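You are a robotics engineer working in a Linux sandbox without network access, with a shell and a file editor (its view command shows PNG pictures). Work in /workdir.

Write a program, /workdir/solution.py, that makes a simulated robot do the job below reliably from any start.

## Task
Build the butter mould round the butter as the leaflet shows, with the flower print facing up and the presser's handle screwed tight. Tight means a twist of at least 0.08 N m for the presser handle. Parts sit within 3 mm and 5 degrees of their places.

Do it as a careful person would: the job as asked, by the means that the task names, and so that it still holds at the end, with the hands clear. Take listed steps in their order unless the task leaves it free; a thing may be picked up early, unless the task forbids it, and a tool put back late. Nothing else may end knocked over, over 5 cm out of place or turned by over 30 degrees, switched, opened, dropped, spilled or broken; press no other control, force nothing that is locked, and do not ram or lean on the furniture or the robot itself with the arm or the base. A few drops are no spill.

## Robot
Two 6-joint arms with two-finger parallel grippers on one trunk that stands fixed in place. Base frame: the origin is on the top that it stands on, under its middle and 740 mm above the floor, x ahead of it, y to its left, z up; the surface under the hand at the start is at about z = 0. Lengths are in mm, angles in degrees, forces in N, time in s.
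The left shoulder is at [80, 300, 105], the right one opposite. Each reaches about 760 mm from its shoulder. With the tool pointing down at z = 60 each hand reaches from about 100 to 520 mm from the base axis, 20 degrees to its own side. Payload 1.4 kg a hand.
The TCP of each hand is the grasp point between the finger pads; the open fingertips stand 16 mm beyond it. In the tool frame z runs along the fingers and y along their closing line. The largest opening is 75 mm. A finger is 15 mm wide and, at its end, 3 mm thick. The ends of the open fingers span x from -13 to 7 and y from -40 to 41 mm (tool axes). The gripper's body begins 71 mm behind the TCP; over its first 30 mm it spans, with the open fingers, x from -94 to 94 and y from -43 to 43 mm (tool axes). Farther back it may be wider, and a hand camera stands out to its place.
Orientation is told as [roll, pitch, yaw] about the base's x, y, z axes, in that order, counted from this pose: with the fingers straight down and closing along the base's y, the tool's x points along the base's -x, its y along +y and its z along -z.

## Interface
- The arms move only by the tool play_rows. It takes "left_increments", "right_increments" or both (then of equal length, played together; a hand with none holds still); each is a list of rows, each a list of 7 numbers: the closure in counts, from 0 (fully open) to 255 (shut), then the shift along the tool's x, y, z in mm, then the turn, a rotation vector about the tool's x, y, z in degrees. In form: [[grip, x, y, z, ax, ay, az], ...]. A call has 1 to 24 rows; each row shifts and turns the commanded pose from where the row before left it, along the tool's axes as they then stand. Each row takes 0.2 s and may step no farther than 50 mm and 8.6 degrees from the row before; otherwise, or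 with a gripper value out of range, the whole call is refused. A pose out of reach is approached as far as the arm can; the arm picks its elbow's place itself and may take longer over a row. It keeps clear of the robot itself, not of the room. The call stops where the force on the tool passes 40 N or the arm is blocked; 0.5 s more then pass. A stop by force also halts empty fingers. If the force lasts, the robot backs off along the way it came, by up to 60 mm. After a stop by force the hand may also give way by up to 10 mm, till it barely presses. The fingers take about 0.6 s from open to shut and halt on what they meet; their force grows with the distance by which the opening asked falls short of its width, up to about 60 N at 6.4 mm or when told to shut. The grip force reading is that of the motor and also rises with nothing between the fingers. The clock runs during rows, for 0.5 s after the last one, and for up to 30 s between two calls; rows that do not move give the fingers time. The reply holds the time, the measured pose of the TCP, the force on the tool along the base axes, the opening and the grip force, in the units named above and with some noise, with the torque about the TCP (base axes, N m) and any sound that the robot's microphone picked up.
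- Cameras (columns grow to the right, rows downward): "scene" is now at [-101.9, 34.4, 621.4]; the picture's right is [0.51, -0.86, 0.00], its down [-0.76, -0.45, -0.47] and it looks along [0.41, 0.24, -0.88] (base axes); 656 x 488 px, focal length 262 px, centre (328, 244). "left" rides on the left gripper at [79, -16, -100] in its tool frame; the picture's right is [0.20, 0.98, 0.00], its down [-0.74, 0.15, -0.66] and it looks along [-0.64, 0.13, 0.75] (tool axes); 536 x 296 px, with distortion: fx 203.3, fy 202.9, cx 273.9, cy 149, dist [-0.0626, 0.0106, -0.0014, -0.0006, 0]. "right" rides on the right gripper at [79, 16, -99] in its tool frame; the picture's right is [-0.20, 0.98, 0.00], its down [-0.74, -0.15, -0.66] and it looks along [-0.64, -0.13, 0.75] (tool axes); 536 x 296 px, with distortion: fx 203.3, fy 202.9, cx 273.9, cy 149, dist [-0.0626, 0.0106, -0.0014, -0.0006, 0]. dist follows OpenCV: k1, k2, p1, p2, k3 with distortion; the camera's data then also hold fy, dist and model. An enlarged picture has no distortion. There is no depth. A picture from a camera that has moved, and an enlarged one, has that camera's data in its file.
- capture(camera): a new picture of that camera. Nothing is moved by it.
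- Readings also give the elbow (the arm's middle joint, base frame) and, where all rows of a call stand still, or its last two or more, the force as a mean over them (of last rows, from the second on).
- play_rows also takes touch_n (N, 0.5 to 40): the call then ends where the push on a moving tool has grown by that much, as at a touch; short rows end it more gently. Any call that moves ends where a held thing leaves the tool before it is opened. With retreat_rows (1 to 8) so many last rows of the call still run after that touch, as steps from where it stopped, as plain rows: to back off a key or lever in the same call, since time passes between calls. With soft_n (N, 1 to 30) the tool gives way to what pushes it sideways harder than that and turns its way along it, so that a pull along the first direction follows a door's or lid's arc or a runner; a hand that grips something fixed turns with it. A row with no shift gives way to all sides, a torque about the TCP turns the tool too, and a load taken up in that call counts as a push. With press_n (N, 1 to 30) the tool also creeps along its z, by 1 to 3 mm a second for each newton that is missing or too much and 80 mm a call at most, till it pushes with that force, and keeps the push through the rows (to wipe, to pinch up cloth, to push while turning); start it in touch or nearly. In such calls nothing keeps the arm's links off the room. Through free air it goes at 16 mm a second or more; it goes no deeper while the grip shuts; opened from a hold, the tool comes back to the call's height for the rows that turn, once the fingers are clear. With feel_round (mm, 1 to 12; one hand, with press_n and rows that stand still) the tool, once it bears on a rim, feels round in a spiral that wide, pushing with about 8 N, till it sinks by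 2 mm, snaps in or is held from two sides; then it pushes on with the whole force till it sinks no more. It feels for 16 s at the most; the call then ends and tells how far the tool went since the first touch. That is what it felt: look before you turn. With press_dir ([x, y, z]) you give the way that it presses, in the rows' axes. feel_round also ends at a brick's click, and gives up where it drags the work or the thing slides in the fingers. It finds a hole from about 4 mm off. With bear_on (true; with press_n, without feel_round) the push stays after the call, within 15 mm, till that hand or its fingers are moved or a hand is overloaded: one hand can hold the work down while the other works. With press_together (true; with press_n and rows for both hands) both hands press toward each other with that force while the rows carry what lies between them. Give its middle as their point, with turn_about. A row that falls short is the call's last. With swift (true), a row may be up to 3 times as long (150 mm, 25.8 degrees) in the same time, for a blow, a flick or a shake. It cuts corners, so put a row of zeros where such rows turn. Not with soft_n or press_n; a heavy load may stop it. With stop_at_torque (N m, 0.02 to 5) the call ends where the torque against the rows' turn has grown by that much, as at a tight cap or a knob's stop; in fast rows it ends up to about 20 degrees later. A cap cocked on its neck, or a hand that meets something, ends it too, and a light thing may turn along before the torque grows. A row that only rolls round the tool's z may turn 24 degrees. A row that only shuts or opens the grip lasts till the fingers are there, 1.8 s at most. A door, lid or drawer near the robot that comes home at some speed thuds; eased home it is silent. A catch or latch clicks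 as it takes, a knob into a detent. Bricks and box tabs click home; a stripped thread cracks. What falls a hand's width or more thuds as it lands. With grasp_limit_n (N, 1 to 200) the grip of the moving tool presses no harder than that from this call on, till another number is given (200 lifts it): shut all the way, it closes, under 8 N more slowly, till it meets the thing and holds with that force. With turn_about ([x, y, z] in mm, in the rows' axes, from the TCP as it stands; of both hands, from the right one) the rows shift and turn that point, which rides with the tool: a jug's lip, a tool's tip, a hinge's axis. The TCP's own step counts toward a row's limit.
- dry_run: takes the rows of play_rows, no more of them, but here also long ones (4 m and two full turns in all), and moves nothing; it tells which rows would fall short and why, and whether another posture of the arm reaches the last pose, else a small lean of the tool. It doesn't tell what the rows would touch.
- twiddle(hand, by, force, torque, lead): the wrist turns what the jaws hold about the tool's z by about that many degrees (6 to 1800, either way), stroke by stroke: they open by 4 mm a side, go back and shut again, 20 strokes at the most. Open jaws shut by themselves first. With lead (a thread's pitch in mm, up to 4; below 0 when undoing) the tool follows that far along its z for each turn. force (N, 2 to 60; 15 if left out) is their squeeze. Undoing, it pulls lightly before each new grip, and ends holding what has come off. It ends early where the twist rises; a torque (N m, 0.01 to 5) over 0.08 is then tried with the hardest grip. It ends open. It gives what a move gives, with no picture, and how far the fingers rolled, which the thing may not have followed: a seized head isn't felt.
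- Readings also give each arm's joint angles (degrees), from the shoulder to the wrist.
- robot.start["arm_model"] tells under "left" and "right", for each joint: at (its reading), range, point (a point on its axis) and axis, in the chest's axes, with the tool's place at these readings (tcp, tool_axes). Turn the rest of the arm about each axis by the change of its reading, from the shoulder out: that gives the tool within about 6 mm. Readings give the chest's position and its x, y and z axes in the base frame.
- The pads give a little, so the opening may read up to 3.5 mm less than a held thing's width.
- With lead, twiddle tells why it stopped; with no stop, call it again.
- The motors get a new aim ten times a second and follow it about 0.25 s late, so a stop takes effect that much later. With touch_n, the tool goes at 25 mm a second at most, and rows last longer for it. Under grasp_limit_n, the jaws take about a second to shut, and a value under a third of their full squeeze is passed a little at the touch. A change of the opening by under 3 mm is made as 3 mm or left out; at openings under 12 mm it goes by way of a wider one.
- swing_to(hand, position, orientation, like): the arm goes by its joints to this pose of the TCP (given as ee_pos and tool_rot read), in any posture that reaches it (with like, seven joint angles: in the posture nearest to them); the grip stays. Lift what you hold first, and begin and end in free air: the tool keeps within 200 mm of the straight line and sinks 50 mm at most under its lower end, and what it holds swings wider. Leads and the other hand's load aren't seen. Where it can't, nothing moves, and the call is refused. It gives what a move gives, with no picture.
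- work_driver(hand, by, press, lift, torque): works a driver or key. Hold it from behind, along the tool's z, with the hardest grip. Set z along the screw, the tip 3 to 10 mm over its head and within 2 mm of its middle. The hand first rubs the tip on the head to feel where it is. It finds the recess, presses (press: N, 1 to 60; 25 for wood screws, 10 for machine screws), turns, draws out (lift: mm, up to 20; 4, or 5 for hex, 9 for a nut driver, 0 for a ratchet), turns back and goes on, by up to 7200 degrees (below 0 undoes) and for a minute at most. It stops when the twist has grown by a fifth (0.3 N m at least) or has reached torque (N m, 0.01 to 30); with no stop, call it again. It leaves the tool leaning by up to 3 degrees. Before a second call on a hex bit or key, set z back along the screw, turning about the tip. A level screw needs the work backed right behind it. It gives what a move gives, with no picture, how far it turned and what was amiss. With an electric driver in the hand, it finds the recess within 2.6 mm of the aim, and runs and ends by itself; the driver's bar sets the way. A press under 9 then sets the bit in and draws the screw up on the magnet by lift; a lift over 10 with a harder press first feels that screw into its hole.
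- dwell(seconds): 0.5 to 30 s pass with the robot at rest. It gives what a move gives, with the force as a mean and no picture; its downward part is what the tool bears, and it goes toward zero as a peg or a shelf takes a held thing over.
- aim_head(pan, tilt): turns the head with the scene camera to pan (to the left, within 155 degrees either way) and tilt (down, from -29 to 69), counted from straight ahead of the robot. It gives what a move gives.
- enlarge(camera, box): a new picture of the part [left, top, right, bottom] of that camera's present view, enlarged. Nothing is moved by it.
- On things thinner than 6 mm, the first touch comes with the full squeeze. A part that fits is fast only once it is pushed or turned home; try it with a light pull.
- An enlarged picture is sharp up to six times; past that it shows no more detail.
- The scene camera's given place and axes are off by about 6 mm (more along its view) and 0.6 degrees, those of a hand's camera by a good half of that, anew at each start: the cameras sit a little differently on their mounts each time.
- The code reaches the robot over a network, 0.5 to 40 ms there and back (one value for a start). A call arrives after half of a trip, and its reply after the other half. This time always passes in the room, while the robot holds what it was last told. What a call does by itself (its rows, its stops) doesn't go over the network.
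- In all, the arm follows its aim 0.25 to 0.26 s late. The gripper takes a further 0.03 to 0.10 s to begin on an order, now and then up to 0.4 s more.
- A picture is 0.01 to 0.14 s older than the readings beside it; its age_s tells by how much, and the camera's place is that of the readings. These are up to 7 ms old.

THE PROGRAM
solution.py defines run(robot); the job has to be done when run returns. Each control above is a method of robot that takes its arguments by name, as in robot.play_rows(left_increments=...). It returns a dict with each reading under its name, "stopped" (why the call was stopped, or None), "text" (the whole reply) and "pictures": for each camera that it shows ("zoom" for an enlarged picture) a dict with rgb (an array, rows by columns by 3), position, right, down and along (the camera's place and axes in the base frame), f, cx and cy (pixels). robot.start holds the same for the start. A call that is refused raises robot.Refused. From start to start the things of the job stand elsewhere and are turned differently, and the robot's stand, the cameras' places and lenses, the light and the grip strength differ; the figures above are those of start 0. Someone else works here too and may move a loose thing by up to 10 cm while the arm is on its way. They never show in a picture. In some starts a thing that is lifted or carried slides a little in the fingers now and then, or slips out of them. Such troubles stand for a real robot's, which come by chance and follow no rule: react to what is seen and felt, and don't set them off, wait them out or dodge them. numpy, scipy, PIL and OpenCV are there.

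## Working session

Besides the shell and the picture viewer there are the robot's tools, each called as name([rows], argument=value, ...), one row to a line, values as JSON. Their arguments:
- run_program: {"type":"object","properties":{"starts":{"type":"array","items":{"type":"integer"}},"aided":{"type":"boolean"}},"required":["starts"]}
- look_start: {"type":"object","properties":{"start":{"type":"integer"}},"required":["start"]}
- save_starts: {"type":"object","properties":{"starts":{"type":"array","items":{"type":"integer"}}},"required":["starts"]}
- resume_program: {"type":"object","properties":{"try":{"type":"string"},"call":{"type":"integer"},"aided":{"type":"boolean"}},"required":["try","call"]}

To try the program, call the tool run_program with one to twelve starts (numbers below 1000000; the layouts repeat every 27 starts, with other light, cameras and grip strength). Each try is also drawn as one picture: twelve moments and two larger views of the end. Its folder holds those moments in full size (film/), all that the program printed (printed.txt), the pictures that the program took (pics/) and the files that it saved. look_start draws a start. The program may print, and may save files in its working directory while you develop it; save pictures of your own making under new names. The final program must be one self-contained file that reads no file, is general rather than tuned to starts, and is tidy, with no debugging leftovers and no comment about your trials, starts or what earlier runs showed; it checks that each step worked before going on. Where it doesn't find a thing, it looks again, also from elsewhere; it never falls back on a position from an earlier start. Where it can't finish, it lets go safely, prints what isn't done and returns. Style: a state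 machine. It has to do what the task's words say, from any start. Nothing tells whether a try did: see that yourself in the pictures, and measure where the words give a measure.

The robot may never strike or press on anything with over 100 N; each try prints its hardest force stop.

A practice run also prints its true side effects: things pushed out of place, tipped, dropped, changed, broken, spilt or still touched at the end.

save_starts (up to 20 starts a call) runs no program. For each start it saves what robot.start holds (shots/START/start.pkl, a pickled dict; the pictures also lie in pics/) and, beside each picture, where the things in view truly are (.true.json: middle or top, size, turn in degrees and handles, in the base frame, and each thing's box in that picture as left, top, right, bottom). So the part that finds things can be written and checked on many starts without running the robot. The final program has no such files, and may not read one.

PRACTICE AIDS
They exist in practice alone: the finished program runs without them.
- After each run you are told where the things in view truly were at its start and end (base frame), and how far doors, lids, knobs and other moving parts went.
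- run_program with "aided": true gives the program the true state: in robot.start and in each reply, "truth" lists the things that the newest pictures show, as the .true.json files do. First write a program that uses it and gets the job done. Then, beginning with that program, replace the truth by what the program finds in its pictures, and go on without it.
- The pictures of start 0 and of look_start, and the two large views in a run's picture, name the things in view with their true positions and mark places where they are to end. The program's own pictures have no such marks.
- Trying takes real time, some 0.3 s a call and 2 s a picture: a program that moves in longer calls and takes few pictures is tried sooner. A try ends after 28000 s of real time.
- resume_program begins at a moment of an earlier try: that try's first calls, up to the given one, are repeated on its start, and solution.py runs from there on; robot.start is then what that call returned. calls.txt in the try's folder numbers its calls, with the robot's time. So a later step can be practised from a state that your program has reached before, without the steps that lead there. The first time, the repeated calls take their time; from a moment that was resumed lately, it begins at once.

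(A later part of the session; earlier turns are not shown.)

```bash
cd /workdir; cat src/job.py
```

```text
# ---------------------------------------------------------------- the job

PARK = {"left": np.array([135.0, 55, 35, 28, 0, 0]), "right": np.array([-135.0, 55, 35, 28, 0, 0])}
OVERLOOK = [-15, 105, 80, 0]
OTHER = {"left": "right", "right": "left"}
HANDLE_SQUEEZE = 18.0
TIGHT = 0.11
PATIENCE = 12


class Job:
    """The state machine: each state is a method that returns the next state, or raises a Setback."""

    def __init__(self, robot):
        self.robot = robot
        self.arms = {side: Arm(robot, side) for side in MOUNT}
        self.world = World(self.arms, robot.start)
        self.eyes = Eyes(robot, self.world)
        self.filled, self.trued, self.failed, self.twists = {}, set(), [], []
        self.leg = self.source = self.intent = self.trouble = self.gates = None
        self.setbacks = self.moves = self.progress = self.nudges = 0

    def run(self, state):
        while state:
            mark(self, state)
            try:
                state = state()
            except (Setback, self.robot.Refused) as trouble:
                trace("SETBACK", trouble)
                self.setbacks, self.trouble = self.setbacks + 1, trouble
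                state = self.recover if self.setbacks < PATIENCE else self.give_up

    # ---- helpers

    @property
    def arm(self):
        return self.arms[self.leg.side]

    @property
    def kind(self):
        return kind_of(self.leg.name)

    def carrying(self):
        return self.leg is not None and self.leg.name in self.world.children(self.leg.side)

    def gripping(self):
        narrowest, width = 0.7 * self.leg.grip.width, self.leg.grip.width
        return narrowest < self.arm.reading("opening") < width + 2.5 and self.arm.reading("finger_force") > 1

    def balls(self, side):
        held = [np.c_[apply(self.world.value[n], skin(kind_of(n))[:, :3]), skin(kind_of(n))[:, 3]]
                for n in self.world.children(side) if kind_of(n) in BULK]
        return np.concatenate([hand_balls(side, self.arms[side].reading("opening")), *held])

    def travel(self, side, q, speed=1.0):
        arm = self.arms[side]
        path = find_path(self.world, side, arm.q, q, self.balls(side))
        trace("travel", side, q, "none" if path is None else len(path))
        if path is None:
            raise Setback(f"the {side} arm has no clear way")
        arm.swing(path, speed)

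    def rise(self, height):
        """Lift the hand, a little aside where the robot's body is in the way."""
        world, side = self.world, self.leg.side
        paths = [np.array([above(world, side, shift(*h * aside) @ world.pose(side), h) for h in np.linspace(3, height, 5)])
                 for aside in np.r_[[[0, 0]], circle(0, 0, 0.25, 8), circle(0, 0, 0.5, 8)]]
        self.arm.follow(max(paths, key=lambda qs: min(own_gap(side, qs[1:], self.balls(side)).min(), 8)), 0.3)

    def hover(self, tool, height, speed):
        """Go over a pose of the tool; a hand whose camera leans under it is drawn back, as far as there is room, to see below."""
        world, side = self.world, self.leg.side
        back = -tool[:2, 2] * (tool[2, 0] < -0.45)
        qs = np.array([above(world, side, shift(*distance * back) @ tool, height) for distance in (80, 55, 30, 0)])
        room = np.minimum(Room(world).clearance(side, qs, self.balls(side)).min(1), 15)
        self.travel(side, qs[np.argmax(room + 10 * np.minimum(np.r_[leeway(qs[:-1]), 2], 2))], speed)

    def parked(self, side):
        return np.abs(self.arms[side].q - PARK[side]).max() < 5

    def park(self, side):
        if not self.parked(side):
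            self.travel(side, PARK[side])

    def gauge(self, side):
        """Before an arm's first work, look over the table with its camera to learn how far its readings are off."""
        eyes = self.eyes
        offsets = [eyes.middle(name) - MOUNT[side] for name in eyes.landmarks() if side not in self.trued]
        for x, y, _ in sorted(offsets, key=lambda offset: not 240 < np.linalg.norm(offset) < 555)[:4]:
            self.travel(side, np.r_[np.clip(np.degrees(np.arctan2(y, x)), -60, 60), OVERLOOK, 0])
            view = eyes.snap(side)
            good = eyes.true_up(view)
            show(self, view, "true up")
            if good:
                break
        self.trued.add(side)

    def seat(self, goal):
        """A part's place, going by how the mould really stands."""
        world, T = self.world, PLACES[goal]
        if kind_of(goal) in ("end", "yoke", "presser"):
            a, b = (apply(world.value[self.filled[side]] @ inv(PLACES[side]), [T[0, 3], PLACES[side][1, 3], 93])
                    for side in ("side A", "side B"))
            skew = np.degrees((b[0] - a[0]) / 64) if goal != "presser" else 0
            T = flat(*((a + b) / 2)[:2], skew) @ shift(-T[0, 3]) @ T
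        if goal == "handle":
            return world.pose("presser") @ shift(z=BULK["presser"][2])
        return world.pose("base") @ T

    def target(self):
        return self.seat(self.leg.goal) @ self.leg.place if self.leg.goal else self.leg.place

    def misplacement(self):
        """Shift and turn of the part from its target, in the target's axes."""
        return untwist(inv(self.target()) @ self.world.pose(self.leg.name))

    def pick_posture(self, height):
        """The posture that is this far back from the grip, along the fingers' way in."""
        leg, part = self.leg, self.source @ self.leg.spin
        way, skew = way_in(self.kind, part, leg.grip.T)[0], SKEW_OUT.get(self.kind) if np.isfinite(leg.grip.drop) else None
        return entering(self.world, leg.side, skew, shift(*height * (way - UP)) @ part, leg.grip.T, height)[0]

    def place_posture(self, height, offset=np.eye(4)):
        leg, skew = self.leg, SKEW_IN.get(self.kind) if self.leg.goal else None
        return entering(self.world, leg.side, skew, self.target() @ offset, inv(self.world.value[leg.name]), height)[0]

    def descend(self, height, speed):
        """Go to this height over the next gate, a side board at a slant that keeps it off the butter; tells how far aside it ends."""
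        gate, aside = self.gates[0], (height - 3) * (self.kind == "side")
        self.arm.follow([self.place_posture(gate + height, shift(y=aside))], speed, free=gate == GATES[self.kind][0])
        trace("  fk ", self.misplacement(), self.arm.aim - self.arm.q)
        return np.hypot(*self.misplacement()[:2] - [0, aside])

    def floor(self):
        """The height over its place at which a part is let go, so that the fingers touch nothing below."""
        leg = self.leg
        tips = apply(inv(self.world.value[leg.name]), hand_balls(leg.side, leg.grip.width)[:TIPS, :3])
        deeper = BULK[self.kind][2] - leg.grip.depth - tips[:, 2].min()
        return np.clip(leg.grip.drop + deeper * (leg.grip.drop > 1), 0, max(GATES[self.kind][-1] - 3, 0))

    def watch(self):
        """Look at the carried part and the mould together, as a whole and close up."""
        leg, eyes, world = self.leg, self.eyes, self.world
        if not self.gripping():
            raise Setback(f"the {leg.name} has left the fingers")
        views = eyes.views(leg.side, leg.name)
        if leg.goal:
            eyes.note_mould(views)
        eyes.note_held(views, leg.name)
        show(self, views, "watch")
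        trace("watch", self.misplacement(), "in hand", untwist(world.value[leg.name] @ leg.spin @ leg.grip.T))

    def close(self):
        """Grip firmly; the butter is held by an opening just under its width, which squeezes it with a few newtons."""
        arm, width = self.arm, self.leg.grip.width
        if self.kind != "butter":
            return arm.shut(HANDLE_SQUEEZE if self.kind == "handle" else 200)
        for opening in width - np.array([1.9, 2.5, 3.1]):
            arm.open(width + 3)
            arm.open(opening, 4)
            trace("butter", opening, arm.reading("opening"), arm.reading("finger_force"))
            if arm.reading("finger_force") > 2:
                break

    def astray(self, goal, name):
        """How far a part is from a place, as a share of what the job allows; a side board has to be upright for the yokes."""
        kind, middle = kind_of(name), shift(z=BULK[kind_of(name)][2] / 2)
        T = inv(PLACES[goal] @ middle) @ self.world.value[name] @ middle
        off = min((untwist(T @ turn("z", spin)) for spin in SPINS.get(kind, [0, 180])), key=np.linalg.norm)
        trace("  off", name, off) if np.linalg.norm(off) < 20 else 0
        return max(np.linalg.norm(off[:3]) / 3, np.linalg.norm(off[3:]) / (3 if kind == "side" else 5))

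    def take_stock(self):
        """Which places are filled, going by where the parts were last seen; what is shut in by later parts has to stay."""
        world = self.world
        filled = {goal: name for goal, name in self.filled.items() if name in world.value and shut_in(world, name)}
        for goal in PLACES:
            leeway = (0.6 if goal == "butter" and goal not in self.filled else 1) + 0.1 * self.setbacks
            for name in world.children("base"):
                if kind_of(name) == kind_of(goal) and self.astray(goal, name) < leeway:
                    filled[goal] = name
        self.filled = filled

    # ---- states: getting ready

    def wake(self):
        """Raise each hand, find its camera's true place by its fingers, and swing the arm out of the head's view."""
        for side, arm in self.arms.items():
            raised = np.array([-np.sign(MOUNT[side][1]) * 10, -5, 85, 20, 0, 0])
            arm.swing([arm.q - [0, 35, 0, 0, 0, 0], raised])
            for opening in (75, 25):
                arm.open(opening)
                view = self.eyes.snap(side)
                self.eyes.note(view, side, tries=2, least=0.3)
                show(self, view, "fingers")
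            trace("lens", side, untwist(inv(self.eyes.mount[side]) @ self.world.value[side + " camera"]))
            arm.swing([np.r_[PARK[side][0], raised[1:]], PARK[side]])
        return self.survey

    def survey(self):
        for side in MOUNT:
            self.park(side)
        self.eyes.survey()
        self.take_stock()
        return self.choose

    def choose(self):
        """Plan the next move for the first step of the leaflet that is not done."""
        world = self.world
        wanting = [goal for goal in PLACES if goal not in self.filled]
        if not wanting:
            return self.finish
        kind = kind_of(wanting[0])
        names = [n for n in world.things() if kind_of(n) == kind and n not in self.filled.values()]
        names, held = [n for n in names if world.parent[n] == "base"] or names, None
        if self.carrying():
            names, held = [self.leg.name], self.leg.grip._replace(T=inv(world.value[self.leg.name]))
        elif self.eyes.missing():
            return self.rummage
        if not names or "base" not in world.value:
            return self.scout
        goals = {goal: self.seat(goal) for goal in wanting if kind_of(goal) == kind}
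        leg = choose_leg(world, names, goals, self.leg and self.leg.side, self.eyes.bare, self.failed, held)
        self.moves += 1
        if leg is None or self.moves > 3 * PATIENCE:
            raise Setback(f"the hands cannot bring the {kind} to its place")
        self.leg = leg._replace(place=inv(goals[leg.goal]) @ leg.place) if leg.goal else leg
        trace("LEG", leg.name, leg.side, leg.goal, "lean", np.degrees(np.arctan2(-leg.grip.T[2, 0], -leg.grip.T[2, 2])), leg.grip.T[:3, 3], leg.cost, leg.place[:3, 3], leg.grip.width)
        if held:
            return self.carry
        if not self.parked(OTHER[leg.side]):
            self.park(OTHER[leg.side])
        return self.approach if leg.side in self.trued else self.true_up

    def true_up(self):
        self.gauge(self.leg.side)
        return self.choose

    # ---- states: moving a part

    def approach(self):
        """Bring the hand over the part and find it with the hand's camera."""
        leg, world = self.leg, self.world
        self.source = world.pose(leg.name)
        self.intent = self.pick_posture(0)
        way, sunk = way_in(self.kind, self.source @ leg.spin, leg.grip.T)
        self.arm.open(leg.grip.width + leg.grip.slack)
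        self.hover(shift(*sunk * way) @ self.source @ leg.spin @ leg.grip.T, 70, 1.0)
        view = self.eyes.snap(leg.side)
        found = self.eyes.take_in(view, leg.name)
        show(self, view, "approach")
        if not found:
            self.eyes.lose(leg.name, self.setbacks > 0)
            raise Setback(f"the {leg.name} is gone")
        moved = untwist(inv(self.source) @ world.pose(leg.name))
        if np.abs(moved).max() > 15:
            raise Setback(f"the {leg.name} has been moved")
        return self.grasp

    def grasp(self):
        """Look again from close by, come down round the part, grip it and lift it clear."""
        leg, world, arm, kind = self.leg, self.world, self.arm, self.kind
        self.source = world.pose(leg.name)
        sunk = way_in(kind, self.source @ leg.spin, leg.grip.T)[1]
        self.travel(leg.side, self.pick_posture(sunk + 12), 0.7)
        views = [self.eyes.snap(leg.side), self.eyes.snap(leg.side, apply(self.source @ leg.spin, leg.grip.T[:3, 3]), 80)]
        seen = self.eyes.recheck(views, leg.name, [(world.value[leg.name], spread([4, 3, 2.5, 1, 1, 2]), 0.1)], 1)
        show(self, views, "grasp")
        if not seen:
            raise Setback(f"the {leg.name} is not under the hand")
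        if leg.goal and kind == "side" and np.abs(self.misplacement()[:3]).max() < 3:
            return self.straighten
        self.source = world.pose(leg.name)
        arm.follow([self.pick_posture(h) for h in np.linspace(sunk + 6, 3, 4)], 0.3)
        arm.follow([self.pick_posture(0.7)], 0.1)
        off = untwist(inv(world.pose(leg.side)) @ self.source @ leg.spin @ leg.grip.T)
        self.close()
        trace("grasp", off, arm.reading("opening"), arm.reading("finger_force"))
        if not self.gripping():
            arm.open(leg.grip.width + leg.grip.slack)
            raise Setback(f"the fingers missed the {leg.name}")
        lift, on_stud = max(entry_of(world, leg.name) + CLEAR, 20), world.parent[leg.name] == "presser"
        nominal = inv(leg.spin @ leg.grip.T)
        doubt = [1.5, 0.5, 1.5, 4, 4, 4] if kind == "handle" else [1.2, 0.3, 1.2, 0.6, 1.5, 0.6]
        world.put(leg.name, twist(off * [1, 0, 1, 0, 1, 0]) @ nominal, spread(doubt, inv(nominal)), leg.side)
        if on_stud:
            return self.screw
        arm.follow([self.pick_posture(h) for h in np.linspace(2, lift, 4)], 0.25)
        return self.carry

    def straighten(self):
        """A side board that leans in its slot is drawn upright by closing the fingers lightly round where it belongs."""
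        leg, world, arm = self.leg, self.world, self.arm
        self.source = self.target()
        arm.open(50)
        arm.follow([self.pick_posture(h) for h in np.linspace(leg.grip.depth + 10, 4, 5)], 0.2)
        arm.open(0, 12, 4)
        world.put(leg.name, inv(world.pose(leg.side)) @ self.source, seated("side"), leg.side)
        return self.release

    def carry(self):
        leg, world, kind = self.leg, self.world, self.kind
        self.gates = list(GATES[kind]) if leg.goal else [0]
        self.intent = self.place_posture(leg.grip.drop if leg.goal else 0)
        aside = shift(y=20) if leg.goal and kind == "side" else np.eye(4)
        self.hover(self.target() @ aside @ inv(world.value[leg.name]), self.gates[0] + 35, 0.7)
        if not self.gripping():
            raise Setback(f"the {leg.name} has left the fingers")
        view, expected = self.eyes.snap(leg.side), self.target()
        if leg.goal and not (self.eyes.take_in(view, "base") or self.eyes.take_in(self.eyes.close_up("base"), "base")):
            raise Setback("the base is not under the hand")
        show(self, view, "carry")
        if np.abs(untwist(inv(expected) @ self.target())).max() > 15:
            raise Setback("the base has been moved")
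        if not leg.goal:
            return self.set_down
        self.descend(14, 0.4)
        return self.line_up

    def set_down(self):
        arm = self.arm
        arm.follow([self.place_posture(12)], 0.4)
        self.watch()
        arm.follow([self.place_posture(h) for h in (6, 2)], 0.15)
        arm.follow([self.place_posture(-2)], 0.08, free=False)
        trace("down", self.misplacement())
        return self.release

    def line_up(self):
        """Come down to just over the next gate, by sight."""
        self.watch()
        for height in (7, 3, 3, 3, 3):
            for _ in range(3):
                if self.descend(height, 0.1) < 0.2 * height:
                    break
            self.watch()
            if height == 3 and np.hypot(*self.misplacement()[:2]) < 0.9:
                break
        return self.release if self.kind == "butter" else self.push

    def push(self):
        """Press the part lightly through the gate, feeling round if it bears on the rim."""
        leg, arm, gate = self.leg, self.arm, self.gates[0]
        depth, through = max(gate - 7, self.floor() - 2), max(gate - 2.5, self.floor() + 1.5)
        bias = np.zeros(2)
        for size in (0, 1.0, 2.0, 3.0):
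            if size:
                phases = np.arange(21) * np.pi / 3
                heights = gate + np.interp(phases, [2, 10], [2.5, -3.5])
                arm.play(arm.leading([self.place_posture(h, shift(*bias + size * np.sin([a / 3, a]))) for h, a in zip(heights, phases)]))
            arm.follow([self.place_posture(h, shift(*bias)) for h in np.linspace(gate + (-3.5 if size else 1), depth, 3)], 0.06, free=False)
            trace("pushed", size, self.misplacement(), arm.reading("force"))
            if self.misplacement()[2] > through:
                bias = np.clip(bias - 0.7 * self.misplacement()[:2], -2, 2)
                self.watch()
            if self.misplacement()[2] <= through:
                break
        else:
            raise Setback(f"the {leg.name} does not go in")
        self.gates.pop(0)
        if self.kind == "handle":
            self.twists = []
            return self.screw
        floor = self.gates[0] + 10 if self.gates else self.floor()
        if depth > floor:
            arm.follow([self.place_posture(h) for h in np.linspace(depth, floor, 6)], 0.2, free=False)
        if self.gates:
            return self.line_up
        self.watch()
        return self.release

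    def release(self):
        leg, world, arm, kind = self.leg, self.world, self.arm, self.kind
        hold, T = inv(world.value[leg.name]), world.pose(leg.name)
        if kind != "butter":
            arm.relax()
            trace("  relaxed", untwist(inv(T) @ world.pose(leg.name))[:3])
            arm.shut(8)
        arm.open(leg.grip.width + 3.5, force=8)
        trace("  opened", untwist(inv(T) @ world.pose(leg.name))[:3], arm.reading("opening"))
        arm.open(leg.grip.width + (7 if leg.grip.width < 20 and leg.goal else min(leg.grip.slack, 14)))
        if leg.goal:
            x, y, _, _, _, yaw = self.misplacement() * (kind == "butter")
            world.put(leg.name, inv(world.pose("base")) @ self.target() @ flat(x, y, yaw), seated(kind), "base")
        else:
            self.eyes.stand(leg.name, shift(*(T - leg.place)[:2, 3]) @ leg.place, (3, 3, 3))
        skew, (way, sunk) = SKEW_IN.get(kind) if leg.goal else None, way_in(kind, T, hold)
        arm.follow([entering(world, leg.side, skew, shift(*h * (way - UP) * (not leg.goal)) @ T, hold, h)[0]
                    for h in np.linspace(2, sunk + 10, 4)], 0.25)
        return self.check

    def check(self):
        """See from two heights that the part sits where it belongs, and that those before it still do."""
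        leg, world, eyes, seen = self.leg, self.world, self.eyes, set()
        for height in (0, 55):
            if height:
                self.rise(height)
            views = eyes.views(leg.side, leg.name, 90 + height)
            if leg.goal:
                seen |= eyes.note_mould(views, leg.name)
            elif eyes.weigh(views, leg.name, 1) > 0.4:
                seen.add(leg.name)
            show(self, views, "check")
        trace("CHECK", leg.name, leg.name in seen, self.misplacement())
        gone = [name for name in (world.children("base") if leg.goal else [leg.name]) if name not in seen]
        for name in gone:
            eyes.lose(name)
        if gone:
            raise Setback(f"the {gone[0]} is not where it was put")
        self.take_stock()
        if leg.goal and leg.goal not in self.filled:
            raise Setback(f"the {leg.name} does not sit right")
        if len(self.filled) > self.progress:
            self.progress, self.setbacks, self.moves, self.failed = len(self.filled), 0, 0, []
        return self.choose

    # ---- states: the handle

    def tight(self):
        """Whether the last two steps of turning met clearly more twist than those before."""
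        return len(self.twists) > 1 and min(self.twists[-2:]) > min(np.median(self.twists), 0.09) + TIGHT

    def screw(self):
        """Turn the handle clockwise round the mould's middle, step by step, as far as the wrist goes or till it is tight."""
        world, arm, side = self.world, self.arm, self.leg.side
        height, axis = self.misplacement()[2], apply(world.pose("base"), PLACES["handle"][:3, 3])
        tool = pose(self.target()[:3, :3], axis + (height + (-2.5 if height > 8 else 0.5)) * UP) @ inv(world.value["handle"])
        for _ in range(2):
            arm.follow([world.joints_for(side, tool)], 0.1, free=False)
        for angle in range(10, screw_sweep(world, side, about(axis, -10) @ tool, axis, 1.5) + 11, 10):
            arm.play(arm.leading(world.joints_for(side, about(axis, [5 - angle, -angle]) @ tool)), slipping=True)
            self.twists.append(arm.reading("torque")[2])
            if self.tight():
                break
        trace("stroke", height, len(self.twists), np.int_(100 * np.array(self.twists[-8:])), arm.reading("force"), arm.reading("finger_force"), (world.pose("handle")[:3, 3] - axis))
        arm.relax()
        arm.open(52)
        world.put("handle", shift(z=BULK["presser"][2] + height), spread([0.3, 0.3, 1.5, 1, 1, 0]), "presser")
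        world.put("presser", PLACES["presser"], spread([1.5, 1.2, 0.2, 0.3, 0.3, 1.5]), "base")
        return self.regrip

    def regrip(self):
        """Swing the open fingers back round the handle, see how it sits, and grip it anew unless it is tight and central."""
        world, eyes, arm, side = self.world, self.eyes, self.arm, self.leg.side
        spins, grips = turn("z", np.arange(0, 360, 10.0)), [grip for grip in GRIPS["handle"] if grip.T[2, 2] < -0.7]
        stud, axis = self.seat("handle"), self.seat("handle")[:3, 3]
        tools = stud @ shift(z=self.misplacement()[2]) @ spins[:, None] @ np.array([grip.T for grip in grips])
        k, g = np.unravel_index((screw_sweep(world, side, tools, axis) - 250 * tools[..., 2, 2]).argmax(), tools.shape[:2])
        now = world.pose(side)
        back = wrap(yaw_of(tools[k, g]) - yaw_of(now) - 90) + 90
        path = [about(axis, back * t) @ blend(now, about(axis, -back) @ tools[k, g], t) for t in np.linspace(0.1, 1, 10)]
        arm.follow(world.joints_for(side, np.array(path)), 0.8)
        views = eyes.views(side, "handle", 90)
        eyes.note_mould(views, "presser")
        seen = eyes.weigh(views, "handle", 1) > 0.35
        show(self, views, "regrip")
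        if not seen:
            eyes.lose("handle")
            raise Setback("the handle has come off the stud")
        self.leg = self.leg._replace(grip=grips[g], spin=np.eye(4), place=spins[k])
        height, aside = self.misplacement()[2], np.hypot(*world.value["presser"][:2, 3])
        trace("regrip", height, "lean", np.degrees(np.arccos(-grips[g].T[2, 2])), back, self.tight(), untwist(world.value["presser"]))
        if self.tight() and height < 2.5:
            self.nudges += 1
            if aside < 1.6 + 0.3 * self.nudges:
                self.filled["handle"] = "handle"
                self.rise(45)
                return self.choose
        elif self.tight() or len(self.twists) > 250:
            self.twists = []
            raise Setback("the handle does not screw down")
        arm.follow([world.joints_for(side, self.target() @ shift(z=height) @ grips[g].T)], 0.1)
        off = untwist(inv(world.pose(side)) @ self.target() @ shift(z=height) @ grips[g].T)
        self.close()
        world.put("handle", twist(off * [1, 0, 1, 0, 1, 0]) @ inv(grips[g].T), spread([0.5] * 6), side)
        return self.screw

    # ---- states: after a setback, and the end

    def recover(self):
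        """Get the hand clear, take stock of what it holds, and doubt what has been seen."""
        leg, world = self.leg, self.world
        if leg is None:
            return self.survey
        if self.intent is not None:
            self.failed.append((leg.side, self.intent))
            self.intent = None
        if self.carrying() and not self.gripping():
            self.eyes.lose(leg.name)
        if not self.carrying() and self.arm.reading("opening") > 4 and self.arm.reading("finger_force") > 1:
            self.arm.open(self.arm.reading("opening") + 8, 3, 8)
        world.loosen(leg.side, spread(2 * SLACK))
        self.arm.unlearn()
        if world.pose(leg.side)[2, 3] < 230 and not self.parked(leg.side):
            self.rise(50)
        return self.choose if self.carrying() else self.survey

    def rummage(self):
        """Find a part that has fallen, however it lies: with the head and, from two sides, with a hand."""
        world, eyes, name = self.world, self.eyes, self.eyes.missing()[0]
        (place, reach), span = eyes.lost[name], 2 * BULK[kind_of(name)][0]
        eyes.widen(name)
        for side in MOUNT:
            self.park(side)
        clues, hunch = [eyes.clues(eyes.snap("scene", place, 2 * reach + span), name)], place
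        seats = [world.pose("base") @ T for goal, T in PLACES.items() if kind_of(goal) == kind_of(name) and "base" in world.value]
        for look in range(3):
            poses = Rummage(world, kind_of(name), clues, hunch, 90 if look else reach).poses(seats)
            hunch, before = (poses[0] @ centre(kind_of(name)))[:3, 3], hunch
            trace("RUMMAGE", name, look, hunch)
            if look and np.linalg.norm(hunch - before) < 60 * look:
                break
            side, clues = lookout(world, MOUNT, hunch, 0)[0], clues[:1]
            self.park(OTHER[side])
            self.gauge(side)
            self.arms[side].open(75)
            for aside in (-70, 70):
                self.travel(*lookout(world, [side], hunch, aside))
                clues.append(eyes.clues(eyes.snap(side), name))
        views = [eyes.snap(side), eyes.snap(side, hunch, span + 70)]
        found = eyes.adopt(views, name, poses)
        show(self, views[1], "rummage")
        if not found:
            raise Setback(f"the {name} is not to be found")
        self.take_stock()
        return self.choose

    def scout(self):
        """Look for what is missing from elsewhere: with each hand, and with the head as the arms move out of its way."""
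        world, eyes = self.world, self.eyes
        known = len(world.value)
        for side in MOUNT:
            self.park(OTHER[side])
            for heading in np.sign(MOUNT[side][1]) * np.array([110, 60, 10, -40]):
                self.travel(side, np.r_[heading, OVERLOOK, (75, 0, -75)[self.setbacks % 3]])
                for view in (eyes.snap("scene"), eyes.anchor(eyes.snap(side))):
                    eyes.discover(view, self.setbacks > 0)
                if len(world.value) > known:
                    return self.survey
        raise Setback("a part is nowhere in sight")

    def finish(self):
        for side in MOUNT:
            self.park(side)
        print("The mould is built and its handle is tight.")

    def give_up(self):
        """Put back what is held, take the hands away and tell what is not done."""
        print(f"Not done: {', '.join(goal for goal in PLACES if goal not in self.filled) or 'parking'} ({self.trouble}).")
        steps = []
        if self.carrying() and self.gripping():
            if np.abs(self.misplacement()[:3]).max() > 15:
                self.leg = self.leg._replace(goal=None, place=self.source)
                steps += [self.carry, self.set_down]
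            steps += [self.arm.touch_down, self.release]
        for step in steps + [partial(self.park, side) for side in MOUNT]:
            with suppress(Setback, self.robot.Refused):
                step()


def run(robot):
    job = Job(robot)
    job.run(job.wake)
```

```bash
cd /workdir; cat build.py; cat src/arm.py; cat src/head.py; cat src/harness.py
```

```text
import sys,re,os
# build.py final | dev [checkpoint [state [extra.py]]]
src=''.join(open(f'/workdir/src/{n}.py').read() for n in 'head kin shape vision find parts arm world rummage eyes plan job'.split())
a=sys.argv[1:]+[None]*4
if a[0]=='final':
    src=''.join(l for l in src.splitlines(True) if not re.match(r'\s*(trace|show|mark)\(',l))
else:
    src+=open('/workdir/src/harness.py').read()+f"RESUME={a[1] and a[1]!='-' and os.path.abspath(a[1])!r}\nENTER={(a[2] if a[2]!='-' else None)!r}\n"+(open(a[3]).read() if a[3] else '')
open('/workdir/solution.py','w').write(src); compile(src,'solution.py','exec'); print(len(src.splitlines()),'lines')


# ---------------------------------------------------------------- driving an arm

DRAG = np.array([0.3, 0.7, 0.7, 0.5, 0.5, 0.5])
LAG_DOUBT = np.array([np.diag([d, 0.4 * d]) ** 2 for d in DRAG])


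class Setback(Exception):
    """A step has not worked."""


class Arm:
    """One arm: what it is told, where it reads, and how far its soft joints trail their aim."""

    def __init__(self, robot, side):
        self.robot, self.side, self.reply = robot, side, robot.start
        self.q = inverse(side, tool_pose(robot.start, side))
        self.aim, self.way, self.grip, self.adrift = self.q.copy(), np.zeros(6), 0, False
        self.lag, self.lag_cov = np.c_[np.zeros(6), DRAG], LAG_DOUBT.copy()

    def reading(self, name):
        return self.reply[f"{self.side}_{name}"]

    def rows(self, aims, longest=np.inf, widest=np.inf):
        poses, rows = forward(self.side, np.r_[[self.aim], aims]), []
        for A, B in zip(poses, poses[1:]):
            step = untwist(inv(A) @ B)
            parts = int(max(np.linalg.norm(step[:3]) / longest, np.linalg.norm(step[3:]) / widest)) + 1
            stops = [blend(A, B, k / parts) for k in range(parts + 1)]
            rows += [[self.grip, *untwist(inv(a) @ b).tolist()] for a, b in zip(stops, stops[1:])]
        return rows

    def play(self, aims, slipping=False, **options):
        """A row to each set of joint angles; where the fingers are expected to slip, that is no setback."""
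        aims = np.clip(aims, 0.1 - HIGH, HIGH - 0.1)
        rows = self.rows(aims, 49, 8.5)
        for first in range(0, len(rows), 24):
            self.reply = self.robot.play_rows(**{self.side + "_increments": rows[first:first + 24]}, **options)
            self.q = inverse(self.side, tool_pose(self.reply, self.side))
            if self.reply["stopped"]:
                self.aim, self.way = self.q, np.zeros(6)
                if slipping and "left the tool" in self.reply["stopped"]:
                    return
                raise Setback(f"the {self.side} arm stopped: {self.reply['stopped']}")
            if "out of reach" in self.reply["text"]:
                self.aim, self.way, self.adrift = self.q + self.lag[:, 0], np.zeros(6), True
                if np.linalg.norm((forward(self.side, self.aim) - forward(self.side, aims[-1]))[:3, 3]) < 5:
                    return
                raise Setback(f"the {self.side} arm fell short")
        self.aim = aims[-1]

    def take_aim(self):
        """After a row has fallen short, tell the arm anew where to be, so that the next rows start from a known pose."""
        T = forward(self.side, self.aim) @ inv(DOWN)
        with suppress(self.robot.Refused):
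            self.reply = self.robot.swing_to(hand=self.side, position=T[:3, 3].tolist(), like=list(self.reading("joint angles")),
                                             orientation=Rotation.from_matrix(T[:3, :3]).as_euler("xyz", degrees=True).tolist())
            self.q, self.adrift = inverse(self.side, tool_pose(self.reply, self.side)), False

    def leading(self, path):
        """Aims that lie ahead of the path by each joint's sag and friction."""
        aims, anchor = [], self.q.copy()
        for q in path:
            moves = np.abs(q - anchor) > 0.15 * DRAG
            self.way = np.where(moves, np.sign(q - anchor), self.way)
            anchor = np.where(moves, q, anchor)
            aims.append(q + self.lag[:, 0] + self.way * self.lag[:, 1])
        return aims

    def follow(self, path, speed=1.0, free=True):
        """Ease along joint angles; a move through free air also teaches the joints' lag."""
        path = np.r_[[self.q], path]
        poses = forward(self.side, path)
        steps = np.array([untwist(inv(A) @ B) for A, B in zip(poses, poses[1:])])
        cost = np.maximum(np.linalg.norm(steps[:, :3], axis=1) / 40, np.linalg.norm(steps[:, 3:], axis=1) / 7) / speed
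        along = np.r_[0, np.cumsum(cost + 1e-9)]
        count = np.arange(int(along[-1] + 2.2))
        pace = np.cumsum(np.minimum(np.minimum(count + 1, count[::-1] + 0.6) / 2.5, 1.0))
        rows = np.stack([np.interp(pace / pace[-1] * along[-1], along, joint) for joint in path.T], 1)
        before = self.q
        self.play(self.leading(rows))
        if free:
            self.learn(before)

    def learn(self, before):
        travel = min(np.linalg.norm(self.q - before) / 40, 1.5)
        for j in range(6):
            self.lag_cov[j] += np.diag([0.6, 0.2]) ** 2 * DRAG[j] ** 2 * (travel ** 2 + 0.02)
            h = np.array([1.0, self.way[j]])
            short = self.aim[j] - self.q[j] - h @ self.lag[j]
            if abs(self.q[j] - before[j]) > 0.15 * DRAG[j] or short * self.way[j] > 0:
                gain = self.lag_cov[j] @ h / (h @ self.lag_cov[j] @ h + (0.15 * DRAG[j]) ** 2)
                self.lag[j] += gain * short
                self.lag_cov[j] -= np.outer(gain, h @ self.lag_cov[j])
        self.lag[:, 1] = np.clip(self.lag[:, 1], 0.2 * DRAG, 2.5 * DRAG)

    def unlearn(self):
        """Doubt the lag again, as a move that met something has taught it wrongly."""
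        self.lag[:, 1], self.lag_cov = np.minimum(self.lag[:, 1], DRAG), LAG_DOUBT.copy()

    def swing(self, stops, speed=1.0):
        """Through sets of joint angles, straight in the joints."""
        stops = [self.q, *stops]
        self.follow(np.concatenate([between(a, b, 3.0)[1:] for a, b in zip(stops, stops[1:])]), speed)
        if self.adrift:
            self.take_aim()

    def touch_down(self):
        """Go straight down till what is held meets something."""
        T = forward(self.side, self.aim)
        self.play([inverse(self.side, shift(z=-drop) @ T) for drop in np.arange(2, max(T[2, 3], 3), 10)], touch_n=6)

    def relax(self):
        """Stop pressing: aim at where the arm is."""
        self.way = np.zeros(6)
        self.play([self.q + self.lag[:, 0]])

    def open(self, opening, rows=1, force=200):
        self.grip = int(np.clip(round(255 * (1 - opening / 75)), 0, 255))
        self.play([self.aim] * rows, True, grasp_limit_n=force)

    def shut(self, force):
        self.open(0, 3, force)


def folded(q):
    return np.r_[q[0], -10, 90, 35, 0, q[5]]


def between(a, b, step):
    return np.linspace(a, b, int(np.abs(np.subtract(b, a)).max() / step) + 2)
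import itertools
from collections import namedtuple
from contextlib import suppress
from functools import partial

import cv2


# ================================================================ development harness
import pickle, os, time, traceback
np.set_printoptions(precision=2, suppress=True, linewidth=200)
LOG = open("log.txt", "w")
os.makedirs("ov", exist_ok=True); os.makedirs("ck", exist_ok=True)
class Counted:
    def __init__(s, robot, n=0): s._r, s.n, s.t = robot, n, 0
    def __getattr__(s, k):
        v = getattr(s._r, k)
        if k in ("start", "Refused"): return v
        def call(**kw):
            s.n += 1; r = v(**kw); s.t = r.get("time_s", s.t)
            if r.get("stopped"): trace("STOPPED", k, r["stopped"])
            if "out of reach" in r.get("text", ""): trace("STOPPED reach", r["text"].split("out of reach")[1][:150].replace("\n", " "))
            snd = r.get("sound") or r.get("sounds")
            if snd: trace("SOUND", snd)
            elif any(w in r.get("text", "") for w in ("hear", "sound", "thud", "click", "crack")): trace("TEXT", r["text"][-300:])
            if "truth" in r: log_truth(r["truth"])
            return r
        return call
KNOWN = []
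SHORT = {"butter mould base": "base", "flower print plate": "plate", "chilled butter block": "butter", "grooved side board": "side", "end board": "end", "clamping yoke": "yoke", "presser plate": "presser", "presser handle": "handle"}
def log_truth(things):
    things = things["things"] if isinstance(things, dict) else things
    now = [(SHORT.get(t["name"], t["name"]), *map(int, t["centre"]), int(t["yaw"]), int(t["tilt"])) for t in things]
    new = [t for t in now if t not in KNOWN]
    names = [t[0] for t in now]
    KNOWN[:] = [t for t in KNOWN if t not in now and names.count(t[0]) < (2 if t[0] in ("side", "end", "yoke") else 1)][-30:] + now
    if new: trace(" TRUTH", *["%s(%d,%d,%d y%d t%d)" % t for t in new])
ROBOT = None
def trace(*a):
    print(f"{ROBOT.n:4d} {ROBOT.t:5.0f}", *[f"{x:.2f}" if isinstance(x, (float, np.floating)) else x for x in a], file=LOG, flush=True)
def show(job, view, label, num=None):
    if isinstance(view, list):
        for k, v in enumerate(view): show(job, v, label, ROBOT.n - len(view) + 1 + k)
        return compare(job, label)
    num = num or ROBOT.n
    w = job.world; view.T = w.pose(view.camera); k = 1.5
    im = cv2.resize(view.rgb, None, fx=k, fy=k, interpolation=cv2.INTER_CUBIC)
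    names = [n for n in w.things() if n not in SCENERY and np.linalg.norm(w.pose(n)[:3, 3] - view.T[:3, 3]) < (450 if view.camera != "scene camera" else 2000)]
    for n in names + ([kind_of(view.camera)] if label == "fingers" else []):
        s = Samples(w.shape(n), w.pose(n), view, w.surroundings(view, [n]), 7.0)
        if not len(s.edge): continue
        off, tr = s.offsets(w.pose(n), 2.5)
        for p, o, t in zip(s.pixels, off, tr):
            c = (0, 255, 0) if abs(o) < 0.8 and t > .3 else ((0, 200, 255) if t > .3 else (255, 0, 255))
            cv2.circle(im, tuple(np.round(((p + .5) * k - .5) * 16).astype(int).tolist()), 14, c, -1, cv2.LINE_AA, 4)
    cv2.putText(im, f"{num} {label}", (4, 16), 0, 0.55, (255, 255, 0), 2)
    cv2.imwrite(f"ov/{num:04d}.jpg", im[..., ::-1], [cv2.IMWRITE_JPEG_QUALITY, 88])
def compare(job, label):
    base = [t for t in KNOWN if t[0] == "base"]; name = job.leg.name
    if base and job.leg.goal and name in job.world.value:
        B = job.world.pose("base"); yaw = yaw_of(B) + wrap(base[-1][4] - yaw_of(B), 180)
        est = apply(inv(B) @ job.world.pose(name), [0, 0, 14.5 if name == "presser" else BULK[kind_of(name)][2] / 2])
        d = [(est - apply(inv(flat(*base[-1][1:3], yaw, 3)), t[1:4]), t[5]) for t in KNOWN if t[0] == kind_of(name)]
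        if d: e, tilt = min(d[-2:], key=lambda x: np.linalg.norm(x[0])); trace("  ERR", label, kind_of(name), e, "tilt", float(np.degrees(np.arccos(min(job.world.pose(name)[2, 2], 1)))), tilt)
class Saver(pickle.Pickler):
    def persistent_id(s, o):
        if o is ROBOT: return "ROBOT"
        if isinstance(o, type) and globals().get(o.__name__) is o: return o.__name__
class Loader(pickle.Unpickler):
    def persistent_load(s, k): return globals()[k]
def mark(job, state):
    trace("==", state.__name__, job.leg.name if job.leg else "")
    for v in [job.eyes.table, *job.eyes.lens.values()]:
        if v is not None: v.slopes = {}
    if job.eyes.table is not None: job.eyes.table.maps = {k: job.eyes.table.maps[k] for k in ("table", "top")}; job.eyes.table.colour = None
    for v in job.eyes.lens.values(): v.colour = v.rgb = None
    for a in job.arms.values(): a.reply = {k: v for k, v in a.reply.items() if k != "pictures"}
    if state.__name__ in CHECKPOINTS:
        with open(f"ck/{ROBOT.n:04d}.pkl", "wb") as f: Saver(f).dump((job, state.__name__, ROBOT.n))
CHECKPOINTS = ("choose", "line_up", "push", "screw", "check", "grasp", "give_up", "carry", "recover", "regrip")
def run(robot):
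    global ROBOT
    ROBOT = Counted(robot); t0 = time.time()
    try:
        if RESUME:
            job, state, ROBOT.n = Loader(open(RESUME, "rb")).load()
            job.run(getattr(job, ENTER or state))
        else:
            job = Job(ROBOT); job.run(job.wake)
    except Exception:
        trace(traceback.format_exc()); print(traceback.format_exc()[-600:])
    trace("END real", time.time() - t0, "cpu", time.process_time())
```

```bash
cd /workdir; cat tmp/x.py; python3 build.py dev - - tmp/x.py; df -h /workdir | tail -1; du -sh runs
```

```text
PATIENCE=6
2548 lines
/dev/vda        252G   25G   57G  31% /
24G	runs
```

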